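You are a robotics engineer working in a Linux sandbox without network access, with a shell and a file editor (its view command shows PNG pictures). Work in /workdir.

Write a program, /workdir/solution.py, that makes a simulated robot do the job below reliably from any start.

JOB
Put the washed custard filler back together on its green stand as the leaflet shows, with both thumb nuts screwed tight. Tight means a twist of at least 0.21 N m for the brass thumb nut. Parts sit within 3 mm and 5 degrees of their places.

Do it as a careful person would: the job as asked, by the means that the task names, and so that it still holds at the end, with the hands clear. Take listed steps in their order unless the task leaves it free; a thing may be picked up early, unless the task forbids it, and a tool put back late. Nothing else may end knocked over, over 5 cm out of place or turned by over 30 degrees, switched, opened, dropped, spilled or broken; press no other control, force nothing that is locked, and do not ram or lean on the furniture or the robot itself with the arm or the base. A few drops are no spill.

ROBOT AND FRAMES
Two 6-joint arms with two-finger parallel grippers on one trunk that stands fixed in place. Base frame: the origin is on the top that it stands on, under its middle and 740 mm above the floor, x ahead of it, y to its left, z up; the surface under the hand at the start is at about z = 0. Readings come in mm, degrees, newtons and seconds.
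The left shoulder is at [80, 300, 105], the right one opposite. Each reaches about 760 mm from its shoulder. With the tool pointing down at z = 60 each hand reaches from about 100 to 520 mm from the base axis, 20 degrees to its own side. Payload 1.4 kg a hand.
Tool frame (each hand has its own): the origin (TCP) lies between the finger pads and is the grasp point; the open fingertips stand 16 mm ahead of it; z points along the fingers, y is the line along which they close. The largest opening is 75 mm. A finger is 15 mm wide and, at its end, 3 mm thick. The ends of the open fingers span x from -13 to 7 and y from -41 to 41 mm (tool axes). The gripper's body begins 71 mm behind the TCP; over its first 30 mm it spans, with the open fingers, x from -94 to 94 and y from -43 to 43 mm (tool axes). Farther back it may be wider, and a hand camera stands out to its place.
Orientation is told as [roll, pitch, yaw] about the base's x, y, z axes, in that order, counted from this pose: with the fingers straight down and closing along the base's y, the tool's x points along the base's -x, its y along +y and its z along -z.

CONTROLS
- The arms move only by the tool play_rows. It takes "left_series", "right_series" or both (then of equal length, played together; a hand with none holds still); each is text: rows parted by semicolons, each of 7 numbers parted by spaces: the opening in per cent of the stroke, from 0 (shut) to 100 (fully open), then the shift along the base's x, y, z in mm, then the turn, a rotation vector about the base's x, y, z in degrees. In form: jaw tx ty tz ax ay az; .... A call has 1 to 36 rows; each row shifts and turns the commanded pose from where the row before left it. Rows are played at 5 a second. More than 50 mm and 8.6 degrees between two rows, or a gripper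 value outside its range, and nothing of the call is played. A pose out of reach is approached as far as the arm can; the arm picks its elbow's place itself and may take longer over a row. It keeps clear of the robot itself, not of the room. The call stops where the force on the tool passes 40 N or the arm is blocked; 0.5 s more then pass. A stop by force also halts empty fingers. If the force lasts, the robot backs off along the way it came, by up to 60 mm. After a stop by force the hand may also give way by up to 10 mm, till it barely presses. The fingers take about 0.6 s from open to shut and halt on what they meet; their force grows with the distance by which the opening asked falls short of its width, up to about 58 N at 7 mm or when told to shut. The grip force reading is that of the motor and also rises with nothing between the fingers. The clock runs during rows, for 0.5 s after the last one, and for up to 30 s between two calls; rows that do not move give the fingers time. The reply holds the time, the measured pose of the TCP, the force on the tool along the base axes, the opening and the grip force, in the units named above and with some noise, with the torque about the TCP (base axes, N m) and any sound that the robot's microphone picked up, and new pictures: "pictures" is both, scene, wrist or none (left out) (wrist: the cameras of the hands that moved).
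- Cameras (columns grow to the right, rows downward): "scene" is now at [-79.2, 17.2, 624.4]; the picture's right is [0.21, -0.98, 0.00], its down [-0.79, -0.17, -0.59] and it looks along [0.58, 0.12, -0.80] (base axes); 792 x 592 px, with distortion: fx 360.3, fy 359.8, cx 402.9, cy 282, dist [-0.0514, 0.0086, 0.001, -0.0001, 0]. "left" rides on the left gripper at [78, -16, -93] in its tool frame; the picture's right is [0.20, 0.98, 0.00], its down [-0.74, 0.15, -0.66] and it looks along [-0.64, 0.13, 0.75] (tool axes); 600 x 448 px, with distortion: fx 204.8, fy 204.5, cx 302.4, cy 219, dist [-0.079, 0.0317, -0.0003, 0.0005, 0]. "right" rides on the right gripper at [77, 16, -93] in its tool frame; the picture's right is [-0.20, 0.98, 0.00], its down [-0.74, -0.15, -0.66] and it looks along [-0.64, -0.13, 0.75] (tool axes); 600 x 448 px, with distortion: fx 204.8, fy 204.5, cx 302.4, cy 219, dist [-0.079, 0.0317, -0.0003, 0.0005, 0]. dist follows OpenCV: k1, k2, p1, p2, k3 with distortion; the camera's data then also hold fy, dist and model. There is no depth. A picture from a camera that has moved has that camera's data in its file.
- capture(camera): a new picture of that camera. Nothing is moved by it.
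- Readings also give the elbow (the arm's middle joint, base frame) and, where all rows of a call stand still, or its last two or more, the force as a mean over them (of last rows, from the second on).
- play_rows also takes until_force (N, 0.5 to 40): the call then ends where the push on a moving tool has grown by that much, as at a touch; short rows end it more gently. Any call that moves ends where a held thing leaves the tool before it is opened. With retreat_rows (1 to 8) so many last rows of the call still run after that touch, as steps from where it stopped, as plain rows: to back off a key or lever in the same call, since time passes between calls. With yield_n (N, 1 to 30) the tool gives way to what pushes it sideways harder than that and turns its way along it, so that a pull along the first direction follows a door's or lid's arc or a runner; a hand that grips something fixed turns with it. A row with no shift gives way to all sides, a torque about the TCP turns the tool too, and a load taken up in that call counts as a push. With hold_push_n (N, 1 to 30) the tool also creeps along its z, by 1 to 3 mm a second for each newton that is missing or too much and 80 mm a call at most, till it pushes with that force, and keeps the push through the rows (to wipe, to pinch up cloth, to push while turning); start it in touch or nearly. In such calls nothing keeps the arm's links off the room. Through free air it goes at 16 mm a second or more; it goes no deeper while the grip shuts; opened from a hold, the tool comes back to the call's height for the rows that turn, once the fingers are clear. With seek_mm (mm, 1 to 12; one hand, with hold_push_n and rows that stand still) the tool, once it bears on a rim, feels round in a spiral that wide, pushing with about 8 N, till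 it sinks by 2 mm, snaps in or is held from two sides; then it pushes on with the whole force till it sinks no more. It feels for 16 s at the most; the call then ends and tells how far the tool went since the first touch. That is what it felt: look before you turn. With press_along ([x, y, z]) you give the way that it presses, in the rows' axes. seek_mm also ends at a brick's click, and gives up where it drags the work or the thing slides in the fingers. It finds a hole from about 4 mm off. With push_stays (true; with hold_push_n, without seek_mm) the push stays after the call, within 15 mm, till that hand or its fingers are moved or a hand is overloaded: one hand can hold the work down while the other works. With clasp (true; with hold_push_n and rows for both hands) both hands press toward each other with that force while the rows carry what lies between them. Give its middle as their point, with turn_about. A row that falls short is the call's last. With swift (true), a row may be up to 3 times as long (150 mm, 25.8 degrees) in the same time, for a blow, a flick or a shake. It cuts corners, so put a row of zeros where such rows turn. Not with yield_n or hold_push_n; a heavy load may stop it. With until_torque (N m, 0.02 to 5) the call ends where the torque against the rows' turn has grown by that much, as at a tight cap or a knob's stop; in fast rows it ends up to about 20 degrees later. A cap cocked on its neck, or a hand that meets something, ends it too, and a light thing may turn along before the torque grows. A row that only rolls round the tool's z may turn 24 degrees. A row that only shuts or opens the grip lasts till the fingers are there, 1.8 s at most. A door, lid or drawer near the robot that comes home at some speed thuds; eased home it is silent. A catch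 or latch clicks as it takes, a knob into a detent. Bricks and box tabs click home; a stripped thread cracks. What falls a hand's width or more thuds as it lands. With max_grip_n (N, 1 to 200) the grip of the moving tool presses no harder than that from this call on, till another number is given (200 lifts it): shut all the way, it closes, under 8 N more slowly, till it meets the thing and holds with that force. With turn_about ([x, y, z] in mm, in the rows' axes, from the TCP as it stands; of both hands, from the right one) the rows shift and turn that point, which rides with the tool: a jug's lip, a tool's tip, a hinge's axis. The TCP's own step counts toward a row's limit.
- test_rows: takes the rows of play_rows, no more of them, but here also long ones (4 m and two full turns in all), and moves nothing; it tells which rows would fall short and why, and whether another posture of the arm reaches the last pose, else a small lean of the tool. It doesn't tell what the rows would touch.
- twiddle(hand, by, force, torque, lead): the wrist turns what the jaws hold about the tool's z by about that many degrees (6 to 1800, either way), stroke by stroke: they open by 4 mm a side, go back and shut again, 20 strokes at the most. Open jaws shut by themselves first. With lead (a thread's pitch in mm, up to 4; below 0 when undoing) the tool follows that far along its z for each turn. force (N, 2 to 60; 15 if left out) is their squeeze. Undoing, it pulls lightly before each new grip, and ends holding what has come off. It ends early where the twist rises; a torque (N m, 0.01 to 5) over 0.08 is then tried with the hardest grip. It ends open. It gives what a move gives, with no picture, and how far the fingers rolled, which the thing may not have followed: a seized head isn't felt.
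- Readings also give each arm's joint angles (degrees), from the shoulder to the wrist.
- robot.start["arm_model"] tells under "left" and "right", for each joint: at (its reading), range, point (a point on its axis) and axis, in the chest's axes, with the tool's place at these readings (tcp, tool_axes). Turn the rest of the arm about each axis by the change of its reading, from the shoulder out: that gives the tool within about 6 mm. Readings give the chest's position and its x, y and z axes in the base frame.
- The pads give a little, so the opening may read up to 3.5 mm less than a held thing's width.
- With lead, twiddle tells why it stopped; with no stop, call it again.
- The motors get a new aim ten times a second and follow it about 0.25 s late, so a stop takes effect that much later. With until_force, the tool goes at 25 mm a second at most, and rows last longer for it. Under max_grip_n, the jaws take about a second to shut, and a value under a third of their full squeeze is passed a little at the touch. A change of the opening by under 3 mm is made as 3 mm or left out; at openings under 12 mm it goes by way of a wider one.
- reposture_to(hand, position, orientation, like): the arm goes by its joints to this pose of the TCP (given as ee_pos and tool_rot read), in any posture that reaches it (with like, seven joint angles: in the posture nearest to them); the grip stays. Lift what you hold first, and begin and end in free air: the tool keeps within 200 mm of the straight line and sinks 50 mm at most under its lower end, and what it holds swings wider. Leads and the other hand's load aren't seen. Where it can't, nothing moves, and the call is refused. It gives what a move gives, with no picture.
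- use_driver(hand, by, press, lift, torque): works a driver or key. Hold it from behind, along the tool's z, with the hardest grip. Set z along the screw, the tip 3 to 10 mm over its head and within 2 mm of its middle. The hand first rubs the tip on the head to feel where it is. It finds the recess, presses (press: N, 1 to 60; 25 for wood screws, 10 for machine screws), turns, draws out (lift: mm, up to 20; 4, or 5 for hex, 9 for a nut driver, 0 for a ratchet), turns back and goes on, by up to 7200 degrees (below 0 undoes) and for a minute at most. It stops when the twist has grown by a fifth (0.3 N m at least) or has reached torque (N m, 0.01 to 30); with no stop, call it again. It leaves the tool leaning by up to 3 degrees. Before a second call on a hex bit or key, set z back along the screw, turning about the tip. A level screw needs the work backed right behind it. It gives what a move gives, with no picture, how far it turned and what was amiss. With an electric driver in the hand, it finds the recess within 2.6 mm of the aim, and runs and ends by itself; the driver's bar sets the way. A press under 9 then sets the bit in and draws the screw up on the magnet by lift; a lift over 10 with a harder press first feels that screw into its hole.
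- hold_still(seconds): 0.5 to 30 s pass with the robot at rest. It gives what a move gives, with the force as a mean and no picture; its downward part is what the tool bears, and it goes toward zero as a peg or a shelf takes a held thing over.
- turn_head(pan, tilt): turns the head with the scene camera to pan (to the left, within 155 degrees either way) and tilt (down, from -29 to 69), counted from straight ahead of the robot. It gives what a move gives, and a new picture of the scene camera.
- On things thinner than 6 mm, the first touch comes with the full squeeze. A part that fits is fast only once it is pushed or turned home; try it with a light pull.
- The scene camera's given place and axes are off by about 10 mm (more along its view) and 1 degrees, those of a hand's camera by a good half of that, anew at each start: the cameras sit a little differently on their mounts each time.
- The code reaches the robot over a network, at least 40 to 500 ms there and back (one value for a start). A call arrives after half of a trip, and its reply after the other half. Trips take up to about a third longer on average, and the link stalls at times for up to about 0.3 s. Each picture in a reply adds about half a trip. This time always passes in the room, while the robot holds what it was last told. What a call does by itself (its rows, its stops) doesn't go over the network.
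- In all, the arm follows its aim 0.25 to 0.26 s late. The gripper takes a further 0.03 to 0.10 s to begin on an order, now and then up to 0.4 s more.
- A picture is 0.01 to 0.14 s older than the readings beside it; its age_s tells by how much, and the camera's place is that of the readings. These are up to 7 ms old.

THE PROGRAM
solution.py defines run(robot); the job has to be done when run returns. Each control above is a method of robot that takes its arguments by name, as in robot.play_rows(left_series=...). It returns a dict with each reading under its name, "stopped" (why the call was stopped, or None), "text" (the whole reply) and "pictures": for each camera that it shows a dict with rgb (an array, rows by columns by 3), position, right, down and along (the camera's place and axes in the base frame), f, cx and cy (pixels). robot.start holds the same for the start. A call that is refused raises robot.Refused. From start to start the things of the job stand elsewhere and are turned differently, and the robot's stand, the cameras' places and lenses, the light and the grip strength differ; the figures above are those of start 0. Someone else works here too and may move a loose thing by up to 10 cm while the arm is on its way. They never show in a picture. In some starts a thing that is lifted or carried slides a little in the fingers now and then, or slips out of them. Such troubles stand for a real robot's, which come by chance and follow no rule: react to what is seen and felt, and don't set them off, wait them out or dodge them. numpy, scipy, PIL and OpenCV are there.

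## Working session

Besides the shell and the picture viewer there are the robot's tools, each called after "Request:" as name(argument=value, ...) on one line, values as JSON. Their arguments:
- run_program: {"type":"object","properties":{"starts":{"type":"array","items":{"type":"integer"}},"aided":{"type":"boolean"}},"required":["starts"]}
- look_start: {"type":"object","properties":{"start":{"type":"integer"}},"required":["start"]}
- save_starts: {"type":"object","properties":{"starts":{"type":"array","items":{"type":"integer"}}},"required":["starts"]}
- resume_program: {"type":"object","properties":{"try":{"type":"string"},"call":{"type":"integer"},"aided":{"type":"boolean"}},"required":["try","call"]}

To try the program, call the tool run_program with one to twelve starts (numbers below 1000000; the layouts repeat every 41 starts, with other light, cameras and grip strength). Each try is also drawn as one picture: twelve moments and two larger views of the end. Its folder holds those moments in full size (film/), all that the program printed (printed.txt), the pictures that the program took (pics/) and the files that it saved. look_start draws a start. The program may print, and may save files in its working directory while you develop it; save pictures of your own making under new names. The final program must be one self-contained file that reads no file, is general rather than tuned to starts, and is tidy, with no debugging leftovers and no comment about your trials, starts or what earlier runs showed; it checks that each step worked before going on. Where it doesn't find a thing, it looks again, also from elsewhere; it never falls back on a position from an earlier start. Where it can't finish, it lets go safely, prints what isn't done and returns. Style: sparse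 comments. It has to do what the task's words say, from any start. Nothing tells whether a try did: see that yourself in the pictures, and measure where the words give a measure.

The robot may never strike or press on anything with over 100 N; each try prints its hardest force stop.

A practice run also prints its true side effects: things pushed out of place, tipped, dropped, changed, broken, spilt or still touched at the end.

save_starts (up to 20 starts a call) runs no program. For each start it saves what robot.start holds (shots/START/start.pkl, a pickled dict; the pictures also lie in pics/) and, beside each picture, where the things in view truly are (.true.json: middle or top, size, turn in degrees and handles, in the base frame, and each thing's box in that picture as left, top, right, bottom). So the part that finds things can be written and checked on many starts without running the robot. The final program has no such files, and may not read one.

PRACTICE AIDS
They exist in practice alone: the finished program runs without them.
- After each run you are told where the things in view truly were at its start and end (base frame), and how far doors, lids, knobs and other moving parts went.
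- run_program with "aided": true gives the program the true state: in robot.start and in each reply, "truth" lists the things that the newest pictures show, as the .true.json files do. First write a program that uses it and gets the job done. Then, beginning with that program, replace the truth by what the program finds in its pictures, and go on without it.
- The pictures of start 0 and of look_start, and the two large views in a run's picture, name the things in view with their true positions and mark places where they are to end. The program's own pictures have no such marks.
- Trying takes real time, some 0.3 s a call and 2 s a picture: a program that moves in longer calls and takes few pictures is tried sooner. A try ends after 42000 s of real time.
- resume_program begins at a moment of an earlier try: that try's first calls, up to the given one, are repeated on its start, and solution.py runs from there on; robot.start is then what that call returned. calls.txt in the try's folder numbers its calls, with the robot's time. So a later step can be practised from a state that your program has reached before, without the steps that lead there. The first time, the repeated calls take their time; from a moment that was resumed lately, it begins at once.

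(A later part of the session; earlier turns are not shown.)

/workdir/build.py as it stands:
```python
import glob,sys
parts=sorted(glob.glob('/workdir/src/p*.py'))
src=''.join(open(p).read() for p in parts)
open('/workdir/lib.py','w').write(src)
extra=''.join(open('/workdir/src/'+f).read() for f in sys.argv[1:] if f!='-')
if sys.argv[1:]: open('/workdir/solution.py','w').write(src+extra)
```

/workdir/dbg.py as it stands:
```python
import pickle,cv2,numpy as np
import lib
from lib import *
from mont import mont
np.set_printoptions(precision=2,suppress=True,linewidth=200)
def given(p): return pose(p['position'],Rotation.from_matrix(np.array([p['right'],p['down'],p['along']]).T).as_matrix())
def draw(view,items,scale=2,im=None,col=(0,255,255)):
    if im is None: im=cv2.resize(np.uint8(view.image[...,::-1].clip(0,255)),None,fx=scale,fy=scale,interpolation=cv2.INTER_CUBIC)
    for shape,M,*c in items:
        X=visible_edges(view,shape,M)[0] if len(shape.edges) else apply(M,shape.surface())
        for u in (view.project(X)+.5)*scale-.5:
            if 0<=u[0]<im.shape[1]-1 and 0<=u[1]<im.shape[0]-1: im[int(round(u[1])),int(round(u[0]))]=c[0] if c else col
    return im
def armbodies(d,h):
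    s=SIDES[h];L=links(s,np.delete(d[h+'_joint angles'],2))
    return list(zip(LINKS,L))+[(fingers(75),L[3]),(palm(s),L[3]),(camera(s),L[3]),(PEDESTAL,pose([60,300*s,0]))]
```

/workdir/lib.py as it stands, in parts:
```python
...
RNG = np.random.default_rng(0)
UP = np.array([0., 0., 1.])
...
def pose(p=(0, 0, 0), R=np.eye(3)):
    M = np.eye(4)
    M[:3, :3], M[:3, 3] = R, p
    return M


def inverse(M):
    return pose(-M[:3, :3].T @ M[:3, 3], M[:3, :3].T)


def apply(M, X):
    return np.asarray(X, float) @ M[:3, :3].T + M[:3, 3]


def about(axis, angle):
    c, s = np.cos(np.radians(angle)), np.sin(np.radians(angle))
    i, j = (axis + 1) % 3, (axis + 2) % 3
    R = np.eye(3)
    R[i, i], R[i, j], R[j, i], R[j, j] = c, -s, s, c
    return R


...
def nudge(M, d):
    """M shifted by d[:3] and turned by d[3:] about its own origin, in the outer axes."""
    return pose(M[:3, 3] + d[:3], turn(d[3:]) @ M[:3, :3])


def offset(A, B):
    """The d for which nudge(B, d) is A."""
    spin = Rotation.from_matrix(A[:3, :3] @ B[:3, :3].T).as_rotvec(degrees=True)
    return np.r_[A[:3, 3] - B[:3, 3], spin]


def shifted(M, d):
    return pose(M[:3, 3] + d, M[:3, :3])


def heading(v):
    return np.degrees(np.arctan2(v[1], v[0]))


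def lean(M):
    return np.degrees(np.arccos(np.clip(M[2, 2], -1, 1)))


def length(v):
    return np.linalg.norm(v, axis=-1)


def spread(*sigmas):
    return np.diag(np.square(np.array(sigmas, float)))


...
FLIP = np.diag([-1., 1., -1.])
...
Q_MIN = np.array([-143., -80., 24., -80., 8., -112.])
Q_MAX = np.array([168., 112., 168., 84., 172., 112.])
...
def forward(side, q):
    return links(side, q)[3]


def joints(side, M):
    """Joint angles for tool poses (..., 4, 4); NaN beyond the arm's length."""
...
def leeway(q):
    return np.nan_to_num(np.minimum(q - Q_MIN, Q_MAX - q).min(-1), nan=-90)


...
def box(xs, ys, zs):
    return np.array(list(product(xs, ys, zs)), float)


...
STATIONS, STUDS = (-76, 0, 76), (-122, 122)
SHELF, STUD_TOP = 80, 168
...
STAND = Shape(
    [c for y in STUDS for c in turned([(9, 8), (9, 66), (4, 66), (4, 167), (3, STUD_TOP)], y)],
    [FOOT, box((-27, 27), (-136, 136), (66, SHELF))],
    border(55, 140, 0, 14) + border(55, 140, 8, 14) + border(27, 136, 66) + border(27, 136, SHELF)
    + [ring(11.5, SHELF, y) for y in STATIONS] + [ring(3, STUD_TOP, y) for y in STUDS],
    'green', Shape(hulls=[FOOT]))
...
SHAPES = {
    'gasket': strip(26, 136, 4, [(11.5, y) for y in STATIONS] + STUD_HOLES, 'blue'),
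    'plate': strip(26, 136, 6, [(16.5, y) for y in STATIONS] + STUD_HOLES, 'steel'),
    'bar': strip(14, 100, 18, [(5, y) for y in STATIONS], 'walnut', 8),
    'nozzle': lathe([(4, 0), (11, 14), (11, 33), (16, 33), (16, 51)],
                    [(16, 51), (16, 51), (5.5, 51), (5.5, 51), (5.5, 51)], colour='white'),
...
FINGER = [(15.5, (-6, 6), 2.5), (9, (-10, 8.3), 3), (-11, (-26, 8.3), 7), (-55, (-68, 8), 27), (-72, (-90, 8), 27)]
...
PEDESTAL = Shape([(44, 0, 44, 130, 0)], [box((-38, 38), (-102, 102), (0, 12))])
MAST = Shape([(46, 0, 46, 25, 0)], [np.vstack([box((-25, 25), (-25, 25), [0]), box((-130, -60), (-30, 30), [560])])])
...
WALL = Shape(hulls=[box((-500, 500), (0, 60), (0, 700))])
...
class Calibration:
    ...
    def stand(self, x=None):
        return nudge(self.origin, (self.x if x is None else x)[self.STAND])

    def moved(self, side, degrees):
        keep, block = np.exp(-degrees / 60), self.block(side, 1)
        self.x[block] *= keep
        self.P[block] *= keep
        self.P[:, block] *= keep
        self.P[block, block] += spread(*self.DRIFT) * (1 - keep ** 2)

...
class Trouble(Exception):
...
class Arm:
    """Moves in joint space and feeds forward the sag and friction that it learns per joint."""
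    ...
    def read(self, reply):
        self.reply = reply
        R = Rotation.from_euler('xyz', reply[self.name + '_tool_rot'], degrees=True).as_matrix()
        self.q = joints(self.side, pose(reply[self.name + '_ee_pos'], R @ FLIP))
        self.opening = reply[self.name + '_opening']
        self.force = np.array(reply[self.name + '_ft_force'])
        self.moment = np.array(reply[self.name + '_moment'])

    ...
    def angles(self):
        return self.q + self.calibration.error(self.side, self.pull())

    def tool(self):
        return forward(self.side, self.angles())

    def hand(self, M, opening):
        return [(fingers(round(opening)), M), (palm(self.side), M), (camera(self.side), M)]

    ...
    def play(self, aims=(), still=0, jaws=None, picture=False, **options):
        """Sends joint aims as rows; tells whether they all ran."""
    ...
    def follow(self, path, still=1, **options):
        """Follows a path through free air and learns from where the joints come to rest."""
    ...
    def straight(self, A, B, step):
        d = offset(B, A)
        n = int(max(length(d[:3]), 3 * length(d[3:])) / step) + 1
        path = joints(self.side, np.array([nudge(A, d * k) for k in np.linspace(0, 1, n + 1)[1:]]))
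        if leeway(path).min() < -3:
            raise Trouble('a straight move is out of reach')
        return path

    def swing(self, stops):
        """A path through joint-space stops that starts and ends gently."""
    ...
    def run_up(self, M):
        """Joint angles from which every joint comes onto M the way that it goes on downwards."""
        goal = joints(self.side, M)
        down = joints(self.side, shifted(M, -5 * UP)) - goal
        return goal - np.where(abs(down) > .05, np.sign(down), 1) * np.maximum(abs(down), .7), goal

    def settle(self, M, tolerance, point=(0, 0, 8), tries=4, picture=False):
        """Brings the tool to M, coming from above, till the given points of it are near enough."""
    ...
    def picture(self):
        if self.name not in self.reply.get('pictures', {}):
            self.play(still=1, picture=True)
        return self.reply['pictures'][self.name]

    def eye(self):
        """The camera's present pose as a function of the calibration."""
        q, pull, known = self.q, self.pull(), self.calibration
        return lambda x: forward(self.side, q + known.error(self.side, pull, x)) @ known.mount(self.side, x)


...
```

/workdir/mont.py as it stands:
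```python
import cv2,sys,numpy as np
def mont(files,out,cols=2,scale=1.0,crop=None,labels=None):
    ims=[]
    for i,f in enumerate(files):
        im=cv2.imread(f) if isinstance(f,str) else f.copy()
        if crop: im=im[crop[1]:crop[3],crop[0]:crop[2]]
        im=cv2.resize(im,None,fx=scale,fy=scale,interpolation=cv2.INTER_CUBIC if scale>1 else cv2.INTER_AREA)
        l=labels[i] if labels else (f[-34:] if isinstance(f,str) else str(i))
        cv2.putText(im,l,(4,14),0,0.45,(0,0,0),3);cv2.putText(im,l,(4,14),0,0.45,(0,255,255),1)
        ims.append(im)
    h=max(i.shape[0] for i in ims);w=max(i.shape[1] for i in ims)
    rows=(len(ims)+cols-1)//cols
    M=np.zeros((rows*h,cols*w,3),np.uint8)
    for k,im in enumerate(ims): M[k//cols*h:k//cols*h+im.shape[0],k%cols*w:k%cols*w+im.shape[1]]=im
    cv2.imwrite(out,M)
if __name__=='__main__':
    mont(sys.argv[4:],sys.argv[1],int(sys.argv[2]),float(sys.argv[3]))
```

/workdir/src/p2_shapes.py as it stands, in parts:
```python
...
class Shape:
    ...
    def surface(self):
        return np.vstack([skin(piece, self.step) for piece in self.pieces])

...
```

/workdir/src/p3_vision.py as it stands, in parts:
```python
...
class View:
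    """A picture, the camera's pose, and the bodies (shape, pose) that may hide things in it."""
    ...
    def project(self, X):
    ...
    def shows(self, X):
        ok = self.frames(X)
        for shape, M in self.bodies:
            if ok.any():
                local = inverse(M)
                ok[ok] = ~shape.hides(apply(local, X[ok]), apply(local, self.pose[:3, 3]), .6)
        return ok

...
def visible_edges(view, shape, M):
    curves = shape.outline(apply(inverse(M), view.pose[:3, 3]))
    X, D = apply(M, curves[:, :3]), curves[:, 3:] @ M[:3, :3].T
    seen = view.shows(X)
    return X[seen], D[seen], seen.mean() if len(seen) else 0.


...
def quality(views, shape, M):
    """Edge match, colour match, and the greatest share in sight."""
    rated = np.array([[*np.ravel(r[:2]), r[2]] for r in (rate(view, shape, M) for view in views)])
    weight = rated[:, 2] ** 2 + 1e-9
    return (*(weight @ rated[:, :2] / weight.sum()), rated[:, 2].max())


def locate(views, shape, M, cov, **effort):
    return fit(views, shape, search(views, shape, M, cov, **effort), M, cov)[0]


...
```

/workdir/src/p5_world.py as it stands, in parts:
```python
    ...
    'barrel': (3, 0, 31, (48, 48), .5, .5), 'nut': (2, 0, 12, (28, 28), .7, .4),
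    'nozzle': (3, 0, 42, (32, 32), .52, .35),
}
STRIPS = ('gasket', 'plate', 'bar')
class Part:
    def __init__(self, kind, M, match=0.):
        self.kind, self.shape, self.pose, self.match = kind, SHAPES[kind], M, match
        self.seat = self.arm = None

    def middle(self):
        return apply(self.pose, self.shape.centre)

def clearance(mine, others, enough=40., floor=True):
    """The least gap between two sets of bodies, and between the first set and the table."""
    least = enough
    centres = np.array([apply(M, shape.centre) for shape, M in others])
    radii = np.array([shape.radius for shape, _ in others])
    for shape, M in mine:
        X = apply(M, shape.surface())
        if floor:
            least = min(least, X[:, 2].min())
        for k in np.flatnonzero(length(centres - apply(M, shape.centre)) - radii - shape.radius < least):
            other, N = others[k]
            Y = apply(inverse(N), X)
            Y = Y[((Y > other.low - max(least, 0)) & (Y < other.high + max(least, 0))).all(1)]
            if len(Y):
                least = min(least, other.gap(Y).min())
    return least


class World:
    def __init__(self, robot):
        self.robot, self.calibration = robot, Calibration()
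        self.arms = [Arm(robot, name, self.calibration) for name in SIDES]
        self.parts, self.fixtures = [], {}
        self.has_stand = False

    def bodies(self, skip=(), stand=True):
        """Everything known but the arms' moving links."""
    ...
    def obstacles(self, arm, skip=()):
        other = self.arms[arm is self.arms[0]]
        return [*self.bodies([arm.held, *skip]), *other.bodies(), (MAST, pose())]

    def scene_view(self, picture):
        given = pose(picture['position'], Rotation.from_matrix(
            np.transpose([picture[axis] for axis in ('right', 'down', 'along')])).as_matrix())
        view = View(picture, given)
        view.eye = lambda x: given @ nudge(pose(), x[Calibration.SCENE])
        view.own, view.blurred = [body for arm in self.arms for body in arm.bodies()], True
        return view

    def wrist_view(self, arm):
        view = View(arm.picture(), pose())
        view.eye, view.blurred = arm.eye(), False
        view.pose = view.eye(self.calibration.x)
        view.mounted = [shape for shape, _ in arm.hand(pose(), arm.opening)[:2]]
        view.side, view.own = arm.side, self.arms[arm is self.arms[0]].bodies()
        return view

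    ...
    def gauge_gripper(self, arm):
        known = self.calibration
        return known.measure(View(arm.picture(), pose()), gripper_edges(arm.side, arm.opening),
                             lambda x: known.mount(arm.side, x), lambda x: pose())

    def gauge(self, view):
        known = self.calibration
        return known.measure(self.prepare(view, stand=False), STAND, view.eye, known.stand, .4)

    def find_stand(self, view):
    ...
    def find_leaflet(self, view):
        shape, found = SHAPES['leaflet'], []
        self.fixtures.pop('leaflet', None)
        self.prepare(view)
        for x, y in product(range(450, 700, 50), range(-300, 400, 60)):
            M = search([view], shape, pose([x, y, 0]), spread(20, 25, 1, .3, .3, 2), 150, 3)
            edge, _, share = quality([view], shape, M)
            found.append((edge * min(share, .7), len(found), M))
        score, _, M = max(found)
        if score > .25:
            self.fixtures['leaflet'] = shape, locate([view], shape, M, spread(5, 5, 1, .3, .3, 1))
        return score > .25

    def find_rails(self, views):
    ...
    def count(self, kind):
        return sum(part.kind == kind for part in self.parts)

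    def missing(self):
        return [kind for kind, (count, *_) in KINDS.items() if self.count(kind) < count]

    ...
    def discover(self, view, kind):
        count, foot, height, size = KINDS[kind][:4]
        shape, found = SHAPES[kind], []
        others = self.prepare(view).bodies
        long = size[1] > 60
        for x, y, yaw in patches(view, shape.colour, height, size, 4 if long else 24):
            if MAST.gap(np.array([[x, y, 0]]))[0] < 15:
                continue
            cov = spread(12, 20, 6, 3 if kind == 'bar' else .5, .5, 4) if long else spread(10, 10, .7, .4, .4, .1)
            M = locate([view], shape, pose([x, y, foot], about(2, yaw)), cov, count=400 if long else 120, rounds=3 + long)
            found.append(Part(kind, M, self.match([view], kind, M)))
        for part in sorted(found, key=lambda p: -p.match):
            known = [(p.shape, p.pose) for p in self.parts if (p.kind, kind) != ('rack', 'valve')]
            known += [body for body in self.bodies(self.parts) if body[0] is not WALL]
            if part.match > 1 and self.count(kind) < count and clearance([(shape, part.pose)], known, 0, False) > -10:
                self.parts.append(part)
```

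```bash
cd /workdir/src && python - <<'E'
s=open('p5_world.py').read()
i=s.index('def clearance');j=s.index('class World')
s=s[:i]+'''class Obstacles:
    def __init__(self, bodies):
        self.shapes = [shape for shape, _ in bodies]
        self.local = np.array([inverse(M) for _, M in bodies])
        self.low, self.high = (np.array([getattr(s, end) for s in self.shapes]) for end in ('low', 'high'))

    def gap(self, bodies, enough=30., floor=True):
        """The least distance of the bodies from these obstacles and from the table."""
        least = enough
        for shape, M in bodies:
            if floor:
                least = min(least, apply(M, shape.corners)[:, 2].min())
            c = (self.local @ M @ np.r_[shape.centre, 1])[:, :3]
            for k in np.flatnonzero(length(c - c.clip(self.low, self.high)) - shape.radius < max(least, 0)):
                X = apply(self.local[k] @ M, shape.surface())
                X = X[((X > self.low[k] - max(least, 0)) & (X < self.high[k] + max(least, 0))).all(1)]
                if len(X):
                    least = min(least, self.shapes[k].gap(X).min())
        return least


'''+s[j:]
s=s.replace("clearance([(shape, part.pose)], known, 0, False) > -10","Obstacles(known).gap([(shape, part.pose)], 0, False) > -10")
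s=s.replace('''        return [*self.bodies([arm.held, *skip]), *other.bodies(), (MAST, pose())]
''','''        return Obstacles([*self.bodies([arm.held, *skip]), *other.bodies(), (MAST, pose()), (WALL, pose([300, self.bound, 0]))])

    def keep_bound(self):
        """The arms stay within a hand's width of where things are known to stand."""
        self.bound = max([self.bound] + [part.middle()[1] + part.shape.radius / 2 + 52 for part in self.parts])
''')
s=s.replace("        self.has_stand = False\n","        self.has_stand, self.bound = False, 470.\n")
s=s.replace("known += [body for body in self.bodies(self.parts) if body[0] is not WALL]","known += self.bodies(self.parts)")
s=s.replace("        others = self.prepare(view).bodies\n","        self.prepare(view)\n")
s=s.replace("'nozzle': (3, 0, 42,","'nozzle': (3, 0, 51,")
s+='''                self.keep_bound()

    def refine(self, view, part, sigma):
        """Looks for a loose part near where it was seen; tells whether it is there."""
        self.prepare(view, [p for p in self.parts if p is part or (p.kind, part.kind) == ('valve', 'rack')])
        if part.kind in STRIPS or lean(part.pose) > 20:
            cov = spread(sigma, sigma, 3, 2, 2, max(sigma / 2, 2))
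        else:
            cov = spread(sigma, sigma, .6, .4, .4, 2 if part.kind == 'rack' else .1)
        M = locate([view], part.shape, part.pose, cov, count=int(40 * sigma) + 100)
        match = self.match([view], part.kind, M)
        if match > .9:
            part.pose, part.match = M, match
        return match > .9

    def review(self, view, reach=330):
        """Improves the loose parts that a hand's picture shows well."""
        for part in self.parts:
            distance = length(part.middle() - view.pose[:3, 3])
            if part.seat is None and part.arm is None and distance < min(reach, part.seen_from + 30):
                if visible_edges(self.prepare(view, [part]), part.shape, part.pose)[2] > .6:
                    if self.refine(view, part, 6):
                        part.seen_from = distance
'''
s=s.replace("        self.seat = self.arm = None\n","        self.seat = self.arm = None\n        self.seen_from = np.inf\n")
open('p5_world.py','w').write(s)
E
cat > p6_plan.py <<'E'


# ---------------------------------------------------------------- planning

PARK = np.array([0., -55., 110., 65., 90., 0.])
PAD = np.array([0., 0., 9.])
# Kind: width in the fingers, how low the fingers reach on it, squeeze, height of its foot where it
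# first meets its guides and where it sits.
FITS = {
    'gasket': (52, -3, 30, STUD_TOP, SHELF), 'nozzle': (32, 35.5, 25, 84, 51), 'valve': (18, 26.5, 25, 102, 77),
    'barrel': (43, 38, 22, 102, 84), 'plate': (52, -3, 200, STUD_TOP, 146), 'nut': (28, 2.5, 30, STUD_TOP, 152),
    'piston': (16, 50, 40, 152, 115), 'bar': (28, 2.5, 40, 202, 185),
}
TILTS = (10, 17, 24, 31, 38, 45, 53)


def facing(yaw, tilt, roll=0):
    return about(2, yaw) @ about(1, -tilt) @ about(0, roll) @ FLIP


def tip_depth(R):
    """How far the finger ends reach below the pads' middle."""
    return -min((R @ ([x, 0, z] - PAD))[2] for z, xs, _ in FINGER[:3] for x in xs)


def holding(kind, yaw, tilt, along=0):
    """The tool's pose in a part's own frame."""
    R = facing(yaw, tilt)
    return pose([0, along, FITS[kind][1] + min(tip_depth(R), 11.5)] - R @ PAD, R)


class Planner:
    def __init__(self, world, arm, skip=()):
        self.world, self.arm = world, arm
        self.obstacles = world.obstacles(arm, skip)
        self.for_upper = Obstacles([(shape, inverse(M)) for shape, M in zip(self.obstacles.shapes, self.obstacles.local)
                                    if shape is not PEDESTAL])

    def gap(self, q, opening, enough=25., fingers_up=0., load=True):
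        arm = self.arm
        tips, *rest, upper, fore, wrist = arm.bodies(q, opening)
        bodies = [(tips[0], shifted(tips[1], fingers_up * UP)), *rest, fore, wrist]
        if load and arm.held:
            bodies.append((arm.held.shape, tips[1] @ arm.grip))
        least = self.for_upper.gap([upper], self.obstacles.gap(bodies, enough), False)
        return Obstacles([upper]).gap(bodies[:3] + bodies[5:], least, False)

    def passable(self, stops, margin, ends):
        arm = self.arm
        path = np.vstack([np.linspace(a, b, int(abs(b - a).max() / 2.5) + 2)[1:] for a, b in zip(stops, stops[1:])])
        tips = np.array([forward(arm.side, q)[:3, 3] for q in (stops[0], *path)])
        along = np.cumsum(length(np.diff(tips, axis=0)))
        need = np.minimum(margin, np.minimum(ends[0] + .2 * along, ends[1] + .2 * (along[-1] - along)) - 2)
        return all(self.gap(path[k], arm.jaw if arm.held is None else arm.opening, need[k] + 1) >= need[k]
                   for k in RNG.permutation(len(path)))

    def route(self, goal, margin=25.):
        arm = self.arm
        start = arm.angles()
        ends = [self.gap(q, arm.opening, margin) for q in (start, goal)]
        options = [[start, goal]]
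        for k in range(150):
            raised = np.zeros((2, 6))
            raised[:, 1:4] = RNG.uniform([-45, -25, -10], [0, 30, 15], (2, 3)) * (k + 12) / 110
            raised[:, 4:] = RNG.normal(0, k / 8, (2, 2))
            between = np.array([RNG.uniform(0, .15), RNG.uniform(.85, 1)] if k % 3 else [RNG.uniform(.2, .8)])
            vias = start + np.outer(between, goal - start) + raised[:len(between)]
            options.append([start, *vias.clip(Q_MIN, Q_MAX), goal])
        options.sort(key=lambda stops: length(np.diff(stops, axis=0) * [1, 1, 1, .6, .5, .3]).sum())
        for allowed in (margin, margin / 2):
            for stops in options:
                if self.passable(stops, allowed, ends):
                    return stops
        raise Trouble('no free way for the ' + arm.name + ' arm')

    def vantage(self, points, earlier=(), margin=35., distances=(150, 330)):
        """A posture from which the hand's camera sees most of the points, unlike the earlier ones."""
        arm, world = self.arm, self.world
        middle, mount = points.mean(0), world.calibration.mount(arm.side)
        outward = heading(middle - [60, 300 * arm.side, 0])
        tools = []
        for yaw, tilt, roll, x, y, far in RNG.uniform((-100, -25, -45, -.6, -.8, distances[0]),
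                                                      (100, 45, 45, .6, -.2, distances[1]), (2500, 6)):
            R, ray = facing(outward + yaw, tilt, roll), np.array([x, y, 1])
            tools.append(pose(middle - R @ apply(mount, far * ray / length(ray)), R))
        tools = np.array(tools)
        qs = joints(arm.side, tools)
        usable = (leeway(qs) > 3) & (tools[:, 2, 3] > 125)
        view, ranked = View(world.robot.start['pictures'][arm.name], pose()), []
        around = [body for body in world.bodies(stand=False) if body[0].high[2] > 100]
        for M, q in zip(tools[usable][:200], qs[usable]):
            view.pose, view.bodies = M @ mount, arm.hand(M, arm.opening)[:2] + around
            novelty = min([length((q - other) * [1.5, 1.5, 1.5, 1.5, 1, .6]) for other in earlier] + [90])
            ranked.append((view.shows(points).mean() + novelty / 200 - length(view.pose[:3, 3] - middle) / 800, tuple(q)))
        for _, q in sorted(ranked, reverse=True)[:60]:
            if self.gap(np.array(q), arm.opening, margin + 1) > margin:
                return np.array(q)
        return None

    def strain(self, tools, rise):
        """How awkward each tool pose is, with room to rise from it; inf where out of reach."""
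        low, high = (joints(self.arm.side, tools + pose(z * UP) - pose()) for z in (-6, rise))
        room = np.minimum(leeway(low), leeway(high))
        cost = (12 - room).clip(0) + abs(low[..., 4] - 90) / 5 + abs(low[..., 5]) / 20
        return np.where(room > 0, cost, np.inf)

    def crowding(self, M, opening, rise):
        """How tight it is round the hand on a vertical way up from M; inf where it would touch."""
        least = 16.
        for z in np.linspace(0, rise, int(rise / 25) + 2):
            least = self.gap(joints(self.arm.side, shifted(M, z * UP)), opening, least, 7., False)
            if least < 4:
                return np.inf
        return 90 * (1 / least - 1 / 16)

    def best(self, tools, opening, rise, extra=0.):
        """Cost and index of the best of these tool poses."""
        costs, found = self.strain(tools, rise) + extra, (np.inf, None)
        for k in np.argsort(costs):
            if costs[k] >= found[0] - 2:
                break
            cost = costs[k] + self.crowding(tools[k], opening, rise)
            if cost < found[0]:
                found = cost, k
        return found


def open_width(kind, margin=26):
    return min(75, FITS[kind][0] + margin)


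def grasps(part):
    """Families of tool poses on a part, each with a cost; one family holds it the same way."""
    kind, M = part.kind, part.pose
    if kind in STRIPS:
        offsets = {'gasket': (0, 12, 30, 66), 'plate': (0,), 'bar': (0, 20, 38)}[kind]
        families = [(tilt + along / 5, [M @ holding(kind, yaw, tilt, sign * along)])
                    for tilt, along, sign, yaw in product(TILTS, offsets, (-1, 1), (-90, 90)) if along or sign > 0]
    elif lean(M) < 20:
        families = [(tilt, [M @ holding(kind, yaw, tilt) for yaw in range(0, 360, 15)]) for tilt in TILTS]
    else:
        top = heading(M[2, :2])
        families = [(abs(tilt) + 20 * (tilt < 0), [M @ holding(kind, top + yaw + more, tilt) for yaw in (0, 180) for more in (-12, 0, 12)])
                    for tilt in range(-60, 71, 10)]
    for cost, tools in families:
        tools = np.array(tools)
        sunk = np.array([1.2 + tip_depth(T[:3, :3]) - apply(T, PAD)[2] for T in tools]).clip(0)
        tools[:, 2, 3] += sunk
        if sunk.min() < 5:
            yield cost, tools[sunk < 5]


def settings(kind, seat):
    """The poses in which a part sits equally well."""
    return np.array([seat @ pose(R=about(2, yaw)) for yaw in range(0, 360, 180 if kind in STRIPS else 15)])


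def plan_move(world, arm, part, places, rise):
    """Cost, grasp and final part pose of the best way for one arm to bring the part to one of the places."""
    planner, kind, found = Planner(world, arm), part.kind, (np.inf, None, None)
    placer = Planner(world, arm, [part])
    options = []
    for cost, tools in grasps(part):
        ends = places @ inverse(part.pose) @ tools[0]
        options.append((cost + planner.strain(tools, 45).min() + placer.strain(ends, rise).min(), cost, tools))
    for bound, cost, tools in sorted(options, key=lambda option: option[0]):
        if bound >= found[0] - 2:
            break
        pick, k = planner.best(tools, open_width(kind), 45)
        if k is not None:
            place, j = placer.best(places @ inverse(part.pose) @ tools[k], open_width(kind, 12), rise)
            if cost + pick + place < found[0]:
                found = cost + pick + place, tools[k], places[j]
    return found
E
cat > p7_job.py <<'E'


# ---------------------------------------------------------------- the job

class Lost(Trouble):
    pass


class Job:
    def __init__(self, robot):
        self.robot, self.world = robot, World(robot)
        self.arms, self.calibration = self.world.arms, self.world.calibration

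    def move(self, arm, path, **options):
        ran = arm.follow(path, **options)
        self.check_hold(arm)
        if not ran:
            raise Trouble(f'the {arm.name} arm was stopped: {arm.reply["stopped"]}')

    def check_hold(self, arm):
        if arm.held and abs(arm.opening - FITS[arm.held.kind][0]) > 7:
            raise Lost(f'the {arm.held.kind} is not in the fingers')

    def travel(self, arm, goal, margin=25., **options):
        if abs(goal - arm.angles()).max() > .3:
            self.move(arm, arm.swing(Planner(self.world, arm).route(goal, margin)), **options)

    def park(self, arm):
        if abs(arm.angles() - PARK).max() > 8:
            self.travel(arm, PARK)

    def take_turn(self, arm):
        self.park(self.arms[arm is self.arms[0]])

    def slide(self, arm, M, step=8., **options):
        self.move(arm, arm.straight(arm.tool(), M, step), **options)

    def overview(self, pan, tilt=53):
        reply = self.robot.turn_head(pan=pan, tilt=tilt)
        for arm in self.arms:
            arm.read(reply)
        return self.world.scene_view(reply['pictures']['scene'])

    def scan(self, view):
        world = self.world
        for kind in world.missing():
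            world.discover(view, kind)
            if kind == 'plate' and world.count('plate') and 'rails' not in world.fixtures:
                world.find_rails([view])

    def prepare(self):
        world = self.world
        for arm in self.arms:
            world.gauge_gripper(arm)
        view = world.scene_view(self.robot.start['pictures']['scene'])
        world.find_stand(view)
        world.find_leaflet(view)
        for arm in self.arms:
            self.move(arm, arm.swing([arm.angles(), arm.angles() - [0, 30, 0, 0, 0, 0], PARK]))
        view = self.overview(8)
        if not (world.has_stand and world.gauge(view) or world.find_stand(view)):
            raise Trouble('the stand is not to be seen')
        world.find_leaflet(view)
        self.scan(view)
        points = apply(self.calibration.stand(), np.vstack([box((-55, 55), (-140, 0, 140), [8]), box([0], STUDS, (SHELF, STUD_TOP))]))
        for arm in self.arms:
            self.take_turn(arm)
            tried, good = [], 0
            while good < 5 and len(tried) < 9:
                q = Planner(world, arm).vantage(points, tried, 50 if good < 2 else 30)
                tried.append(q)
                self.travel(arm, q, 45 if good < 2 else 25, picture=True)
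                view = world.wrist_view(arm)
                if world.gauge(view):
                    good += 1
                    if good > 2:
                        world.review(view)
                        self.scan(view)

    def look(self, arm):
        view = self.world.wrist_view(arm)
        if visible_edges(self.world.prepare(view, stand=False), STAND, self.calibration.stand())[2] > .25:
            self.world.gauge(view)
        return view

    def above(self, arm, M, height):
        """Joint angles that put the tool over M at a height, leaning outward as far as that takes."""
        outward = heading(M[:3, 3] - [60, 300 * arm.side, 0])
        planner = Planner(self.world, arm)
        for more, higher in product(range(0, 50, 5), (0, 25, 60)):
            N = nudge(M, np.r_[0, 0, height + higher - M[2, 3], about(2, outward) @ [0, -more, 0]])
            q = joints(arm.side, N)
            if leeway(q) > 0 and planner.gap(q, arm.opening) > 12:
                return q
        raise Trouble('no room over the place')

    def pick(self, arm, part, plan):
        world, kind = self.world, part.kind
        self.take_turn(arm)
        arm.jaw = open_width(kind)
        grasp = plan()[1]
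        self.travel(arm, self.above(arm, grasp, max(125, grasp[2, 3] + 45)), picture=True)
        view = self.look(arm)
        if not world.refine(view, part, 8):
            raise Lost(f'the {kind} is not where it was')
        world.review(view)
        _, grasp, place = plan()
        grip = inverse(grasp) @ part.pose
        self.travel(arm, arm.run_up(shifted(grasp, 35 * UP))[0], 12)
        arm.settle(shifted(grasp, 30 * UP), 1.5, tries=1, picture=True)
        before = part.pose
        if not world.refine(self.look(arm), part, 2):
            raise Lost(f'the {kind} is not where it was')
        grasp = part.pose @ inverse(before) @ grasp
        self.slide(arm, shifted(grasp, 6 * UP), 5, still=0)
        arm.settle(grasp, .9, tries=3)
        arm.play(still=6, jaws=[0] * 6, max_grip_n=FITS[kind][2])
        arm.held, arm.grip, part.arm = part, inverse(arm.tool()) @ part.pose, arm
        arm.grip[1, 3] -= apply(arm.grip, [0, 0, FITS[kind][1] + 9])[1]
        self.check_hold(arm)
        self.slide(arm, shifted(arm.tool(), 40 * UP), 6)
        return place
E
cat > dev.py <<'E'


# ---- dev hooks
import pickle, time, os, sys
np.set_printoptions(precision=2, suppress=True, linewidth=190)
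REC = []
def draw(view, items, scale=1.5):
    im = cv2.resize(np.uint8(view.image[..., ::-1].clip(0, 255)), None, fx=scale, fy=scale, interpolation=cv2.INTER_CUBIC)
    for shape, M, col in items:
        for u in (view.project(visible_edges(view, shape, M)[0]) + .5) * scale - .5:
            if 0 <= u[0] < im.shape[1] - 1 and 0 <= u[1] < im.shape[0] - 1: im[int(round(u[1])), int(round(u[0]))] = col
    return im
class Spy:
    def __init__(s, robot, calls=0): s.r, s.start, s.Refused, s.calls, s.t, s.pics = robot, robot.start, robot.Refused, calls, 0, 0
    def __getattr__(s, name):
        if name.startswith('_'): raise AttributeError(name)
        def call(**kw):
            r = getattr(s.r, name)(**kw); s.calls += 1; s.t = r.get('time_s', s.t); s.pics += bool(r.get('pictures'))
            if r.get('stopped') or any('reach' in k or 'sound' in k or 'heard' in k for k in r): say('!!', name, r.get('stopped'), {k: str(v)[:100] for k, v in r.items() if 'reach' in k or 'sound' in k or 'heard' in k})
            return r
        return call
SPY = None
def say(*a): print('[%d %.0fs p%d]' % (SPY.calls, SPY.t, SPY.pics), *a, flush=True)
def keep(tag, view, **more):
    d = dict(tag=tag, image=np.uint8(view.image.clip(0, 255).round()), raw=view.raw, pose=view.pose, focal=view.focal, middle=view.middle, lens=view.lens, call=SPY.calls, **more)
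    d.pop('image'); os.makedirs('v', exist_ok=True); pickle.dump(d, open('v/%03d_%s.pkl' % (SPY.pics, tag), 'wb'))
def snap(tag, view, items):
    os.makedirs('o', exist_ok=True); cv2.imwrite('o/%03d_%s.jpg' % (SPY.pics, tag), draw(view, items), [1, 93])
_vi = View.__init__
def vi(s, picture, *a): _vi(s, picture, *a); s.raw = np.asarray(picture['rgb'])
View.__init__ = vi
_g = World.gauge
def g(s, view):
    before = inverse(view.eye(s.calibration.x)) @ s.calibration.stand(); ok = _g(s, view); M = s.calibration.stand()
    if VERBOSE or not ok: say('gauge', ok, np.array(quality([view], STAND, M)), 'jump', offset(view.pose @ before, M), 'stand', M[:2, 3], round(heading(M[:3, 0]), 2))
    snap('stand', view, [(STAND, M, (0, 255, 255))]); return ok
World.gauge = g
_r = World.refine
def r(s, view, part, sigma):
    before = part.pose; ok = _r(s, view, part, sigma)
    if sigma != 6 and (VERBOSE or not ok): say('refine', part.kind, ok, np.array(quality([view], part.shape, part.pose)), 'at', part.pose[:3, 3], 'lean %.1f' % lean(part.pose), 'jump', offset(part.pose, before))
    if sigma != 6: snap(part.kind, view, [(part.shape, part.pose, (0, 255, 255))]); keep(part.kind, view, M=part.pose)
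    return ok
World.refine = r
_s = Arm.settle
def st(s, M, *a, **k):
    n = SPY.calls; ok = _s(s, M, *a, **k)
    if VERBOSE: say('settle', ok, SPY.calls - n, offset(s.tool(), M))
    return ok
Arm.settle = st
VERBOSE = True
def inventory(w): say('parts', [(p.kind, *p.pose[:3, 3].round().astype(int).tolist(), round(float(p.match), 1)) for p in w.parts], 'missing', w.missing(), list(w.fixtures))
def checkpoint(job, tag):
    w = job.world
    d = dict(calls=SPY.calls, pics=SPY.pics, cal=job.calibration.__dict__, has=w.has_stand, bound=w.bound, start=job.robot.start,
             parts=[{k: (v.name if k == 'arm' and v else v) for k, v in p.__dict__.items() if k != 'shape'} for p in w.parts], fixtures={k: v[1] for k, v in w.fixtures.items()},
             arms=[{k: v for k, v in a.__dict__.items() if k not in ('robot', 'calibration', 'held', 'reply')} for a in job.arms])
    pickle.dump(d, open('ck_%s.pkl' % tag, 'wb')); say('checkpoint', tag)
def restore(robot, path):
    global SPY
    d = pickle.load(open(path, 'rb')); SPY = Spy(robot, d['calls']); SPY.pics = d['pics']; SPY.start = d['start']; job = Job(SPY); w = job.world
    job.calibration.__dict__.update(d['cal']); w.has_stand, w.bound = d['has'], d['bound']; w.fixtures = {k: (SHAPES[k], M) for k, M in d['fixtures'].items()}
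    for a, e in zip(job.arms, d['arms']): a.__dict__.update(e); a.reply = {}
    for e in d['parts']:
        p = Part(e['kind'], e['pose']); p.__dict__.update(e); w.parts.append(p)
        if p.arm: p.arm = [a for a in job.arms if a.name == p.arm][0]; p.arm.held = p
    return job
def fresh(robot):
    global SPY
    SPY = Spy(robot); return Job(SPY)
E
cat > x1.py <<'E'
def run(robot):
    job = fresh(robot); t = time.time()
    job.prepare(); inventory(job.world); print('cpu', time.process_time(), time.time() - t)
    c = job.calibration; print(c.x[:24].reshape(4, 6), c.x[24:48].reshape(4, 6), c.x[48:], np.sqrt(np.diag(c.P))[:24], [a.lag.T for a in job.arms], sep='\n')
    checkpoint(job, 'ready')
    job.overview(150, 30); job.overview(-150, 30)
E
cd .. && python build.py dev.py x1.py && python -c "import ast;ast.parse(open('solution.py').read())"
```

```text
(no output)
```

Request:
run_program(starts=[0])

```text
start 0: the program ran to its end; ended at 90 s after 16 calls; force stops 0; side effects: none; picture: runs/009_start0/film.png
truly, at the start (base frame, mm): custard filler stand middle [315.0, 50.0, 84.0], turned -90.0 degrees; white nozzle middle [408.0, 368.0, 26.0], turned 17.0 degrees; white nozzle middle [209.0, 99.0, 26.0], turned -172.0 degrees; white nozzle middle [131.0, 104.0, 26.0], turned -152.0 degrees; blue gasket middle [255.0, -260.0, 18.0], turned -90.0 degrees; red valve middle [245.0, 420.0, 42.0], turned -90.0 degrees; red valve middle [245.0, 350.0, 42.0], turned -90.0 degrees; red valve middle [245.0, 280.0, 42.0], turned -90.0 degrees; amber barrel middle [355.0, 473.0, 31.0], turned 30.0 degrees; amber barrel middle [208.0, 32.0, 31.0], turned 175.0 degrees; amber barrel middle [167.0, 487.0, 31.0], turned -76.0 degrees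; clamp plate middle [345.0, -260.0, 19.0], turned -90.0 degrees; wooden push bar middle [460.0, -266.0, 21.0], turned 52.0 degrees; black piston middle [490.0, -60.0, 44.0], turned -4.0 degrees; black piston middle [452.0, 250.0, 44.0], turned -57.0 degrees; black piston middle [461.0, 91.0, 44.0], turned 20.0 degrees
truly, at the end (base frame, mm): custard filler stand middle [315.0, 50.0, 84.0], turned -90.0 degrees; white nozzle middle [408.0, 368.0, 26.0], turned 17.0 degrees; white nozzle middle [209.0, 99.0, 26.0], turned -172.0 degrees; white nozzle middle [131.0, 104.0, 26.0], turned -152.0 degrees; blue gasket middle [255.0, -260.0, 18.0], turned -90.0 degrees; red valve middle [245.0, 280.0, 42.0], turned -90.0 degrees; amber barrel middle [355.0, 473.0, 31.0], turned 30.0 degrees; amber barrel middle [208.0, 32.0, 31.0], turned 175.0 degrees; amber barrel middle [167.0, 487.0, 31.0], turned -76.0 degrees; clamp plate middle [345.0, -260.0, 19.0], turned -90.0 degrees; wooden push bar middle [460.0, -266.0, 21.0], turned 52.0 degrees; black piston middle [490.0, -60.0, 44.0], turned -4.0 degrees; black piston middle [452.0, 250.0, 44.0], turned -57.0 degrees; black piston middle [461.0, 91.0, 44.0], turned 20.0 degrees; brass thumb nut middle [181.0, -77.0, 9.0], turned 34.0 degrees; brass thumb nut middle [152.0, 31.0, 9.0], turned 9.0 degrees
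57.27] 0.69
[4 25s p2] gauge True [0.82 0.79 1.  ] jump [-11.39   2.32   2.1   -1.45   2.66   4.48] stand [315.24  47.88] -0.39
[5 28s p3] gauge True [0.75 0.78 1.  ] jump [-1.9   0.57 -0.64  0.12  0.21 -0.32] stand [315.48  46.98] -0.48
[6 34s p4] gauge True [0.7  0.53 0.95] jump [ 0.01  0.51 -1.48 -0.21  0.01 -0.05] stand [314.95  46.33] -0.42
[7 41s p5] gauge True [0.75 0.67 1.  ] jump [ 3.92 -1.93  5.19 -0.62 -0.49  0.02] stand [314.23  45.3 ] -0.35
[8 48s p6] gauge True [0.75 0.77 1.  ] jump [ 2.42  1.46  0.54  0.13 -0.34  0.27] stand [314.19  46.21] -0.28
[10 61s p7] gauge True [0.84 0.84 0.86] jump [  1.93 -33.72 -11.35  -6.08   1.19   0.97] stand [310.88  42.82] -1.02
[11 65s p8] gauge True [0.79 0.63 0.93] jump [-0.67 -2.72 -6.08 -0.04  0.32  0.24] stand [308.42  40.28] -1.57
[12 69s p9] gauge True [0.71 0.16 0.93] jump [-0.13 -1.22 -2.45 -0.05  0.17 -0.31] stand [308.44  40.55] -1.57
[13 78s p10] gauge True [0.82 0.84 0.8 ] jump [ 1.5  -0.18  0.6  -0.09 -0.37 -0.09] stand [308.55  40.61] -1.54
[14 82s p11] gauge True [0.8  0.78 1.  ] jump [-2.12  0.8  -0.65  0.09  0.27  0.33] stand [308.22  40.44] -1.63
[14 82s p11] parts [('gasket', 256, -253, 19, 1.5), ('plate', 347, -252, 17, 1.3), ('rack', 271, 359, -6, 1.5), ('bar', 467, -261, 6, 1.8), ('valve', 241, 270, 24, 1.9), ('valve', 237, 425, 24, 2.3), ('valve', 242, 339, 24, 2.1), ('piston', 449, 246, 0, 1.1), ('piston', 456, 100, 0, 1.3), ('piston', 486, -51, 0, 1.3), ('barrel', 160, 492, 0, 1.5), ('barrel', 201, 25, 1, 1.4), ('nut', 171, -82, 0, 1.0), ('nut', 152, 29, 0, 1.3), ('nozzle', 127, 109, 0, 1.8), ('nozzle', 127, 109, 0, 1.8), ('nozzle', 205, 92, -1, 1.3), ('barrel', 376, 483, -1, 1.3)] missing [] ['leaflet', 'rails']
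cpu 15.025301543 80.45793962478638
[[ 0.47  0.23  0.07  0.47 -2.23  3.31]
 [-0.   -0.    0.01  0.    0.01 -0.  ]
 [ 0.14  0.06  0.03  0.08  0.07  0.06]
 [ 6.52  0.17 -5.19  0.11 -0.13 -0.08]]
[[-0.83  0.54  1.19  3.45  2.64 -1.64]
 [ 0.04 -0.07  0.02  0.04 -0.06  0.01]
 [ 0.17  0.07  0.06  0.06  0.2   0.05]
 [ 1.79  0.01  2.75  0.44  0.26 -0.23]]
[ -3.78   9.85  -2.05  -0.53   0.9    2.44 -15.36  -8.93   0.01   0.01   0.07  -2.57]
[0.08 0.11 0.12 0.1  0.07 0.25 0.04 0.12 0.12 0.12 0.06 0.06 0.04 0.03 0.03 0.03 0.03 0.03 0.19 0.53 0.24 0.06 0.05 0.24]
[array([[0.74, 0.19, 0.05, 0.33, 1.1 , 0.34],
       [0.21, 0.65, 0.83, 0.71, 0.7 , 0.76]]), array([[ 0.15,  0.33, -0.44,  0.15,  0.22, -0.08],
       [ 0.39,  1.06,  1.06,  0.84,  0.82,  0.63]])]
[14 82s p11] checkpoint ready
```

```bash
cd /workdir && cat > cal.py <<'E'
from dbg import *
import sys
L=[l for l in pickle.load(open('runs/007_start0/log.pkl','rb')) if l.get('pictures') and 'cmd' in l]
class R: pass
r=R();r.start=pickle.load(open('shots/0/start.pkl','rb'))
rng=np.random.default_rng(1)
for trial in range(5):
    w=World(r)
    for a in w.arms:w.gauge_gripper(a)
    w.find_stand(w.scene_view(r.start['pictures']['scene']));out=[]
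    for a in w.arms:
        S=[l for l in L if a.name in l['pictures']];rng.shuffle(S)
        for l in S[:6]:
            for b in w.arms: b.read(l)
            a.aim=joints(a.side,pose(*l['cmd'][a.name]));w.calibration.moved(a.side,50)
            v=w.wrist_view(a);v.own=[];ok=w.gauge(v);M=w.calibration.stand();out.append('%d(%.1f %.1f)'%(ok,*(M[:2,3]-[315,50])))
    c=w.calibration;print(*out);print('   ',c.x[:6],c.x[18:24],c.x[24:30],c.x[42:48],np.sqrt(np.diag(c.P))[54:56])
E
python cal.py
```

```text
1(1.7 -2.4) 1(2.8 -1.9) 1(3.3 -2.0) 1(3.1 -2.1) 1(3.1 -2.0) 1(2.3 -1.9) 1(-1.8 -6.0) 1(-3.2 -7.6) 1(-4.1 -8.6) 1(-4.0 -8.5) 1(-3.9 -8.9) 1(-3.6 -8.6)
    [ 0.38  0.34 -0.1   0.2  -2.1   3.16] [ 6.07 -0.73 -5.5  -0.13  0.13 -0.34] [-0.84  0.92  0.41  3.47  2.82 -1.8 ] [ 1.8  -0.28  2.38  0.35  0.37 -0.33] [0.75 0.99]
1(0.5 -1.9) 1(1.6 -5.2) 1(1.8 -3.5) 1(1.4 -2.8) 1(1.8 -2.6) 1(2.2 -2.4) 1(-2.7 -7.3) 1(-4.5 -9.1) 1(-4.9 -9.5) 1(-4.8 -9.5) 1(-4.8 -9.6) 1(-4.8 -9.6)
    [ 0.59  0.51 -0.28  0.46 -1.97  3.53] [ 6.18 -0.3  -5.26 -0.01  0.06 -0.22] [-0.89  0.51  0.96  3.37  2.77 -1.89] [ 1.76 -0.25  2.38  0.35  0.39 -0.33] [0.66 0.74]
1(1.1 -1.8) 1(1.2 -1.6) 1(1.9 -2.3) 1(1.9 -1.8) 1(1.7 -1.7) 1(2.0 -1.6) 1(-3.5 -7.1) 1(-2.5 -6.3) 1(-4.0 -7.9) 1(-4.3 -8.2) 1(-4.6 -9.0) 1(-4.7 -9.1)
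    [ 0.59  0.28 -0.03  0.35 -2.    3.51] [ 6.21 -0.42 -5.29 -0.03  0.01 -0.24] [-0.71  0.63  0.74  3.38  2.97 -1.73] [ 1.74 -0.41  2.21  0.3   0.45 -0.38] [1.   1.07]
1(0.8 -0.6) 1(2.1 -1.5) 1(2.1 -2.9) 1(2.0 -3.0) 1(2.0 -3.1) 1(2.0 -2.8) 1(-2.5 -7.4) 1(-3.8 -9.3) 1(-4.8 -10.0) 1(-4.8 -10.0) 1(-4.7 -10.0) 1(-4.7 -10.1)
    [ 0.64  0.32 -0.04  0.19 -2.1   3.31] [ 6.08 -0.98 -5.46 -0.21  0.1  -0.41] [-0.84  0.26  1.26  3.13  2.91 -1.74] [ 1.65 -0.39  2.11  0.32  0.56 -0.36] [0.65 0.83]
1(0.0 -1.7) 1(2.6 -3.0) 1(2.8 -2.7) 1(2.8 -2.6) 1(2.9 -2.9) 1(3.0 -2.9) 1(-2.3 -8.4) 1(-3.6 -9.8) 1(-3.7 -9.8) 1(-3.4 -9.7) 1(-3.6 -9.9) 1(-3.2 -9.4)
    [ 0.3   0.56 -0.14  0.24 -2.2   3.04] [ 6.31 -0.44 -5.13 -0.05 -0.07 -0.25] [-0.97  0.87  0.53  3.53  2.78 -1.84] [ 1.86 -0.29  2.36  0.34  0.33 -0.35] [0.83 0.87]
```

```bash
cd /workdir && ls runs/009_start0/o runs/009_start0/pics | head -60; python -c "
from mont import mont;import glob
f=sorted(glob.glob('runs/009_start0/o/*'))[-5:]+sorted(glob.glob('runs/009_start0/pics/*scene.png'))[-3:]
mont(f,'/tmp/a.png',3,.6)"
```

```text
runs/009_start0/o:
000_stand.jpg
001_stand.jpg
002_stand.jpg
003_stand.jpg
004_stand.jpg
005_stand.jpg
006_stand.jpg
007_stand.jpg
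008_stand.jpg
009_stand.jpg
010_stand.jpg
011_stand.jpg

runs/009_start0/pics:
000_left.json
000_left.png
000_right.json
000_right.png
000_scene.json
000_scene.png
004_scene.json
004_scene.png
005_left.json
005_left.png
007_left.json
007_left.png
008_left.json
008_left.png
010_left.json
010_left.png
012_left.json
012_left.png
016_right.json
016_right.png
018_right.json
018_right.png
019_right.json
019_right.png
021_right.json
021_right.png
023_right.json
023_right.png
024_scene.json
024_scene.png
025_scene.json
025_scene.png
```

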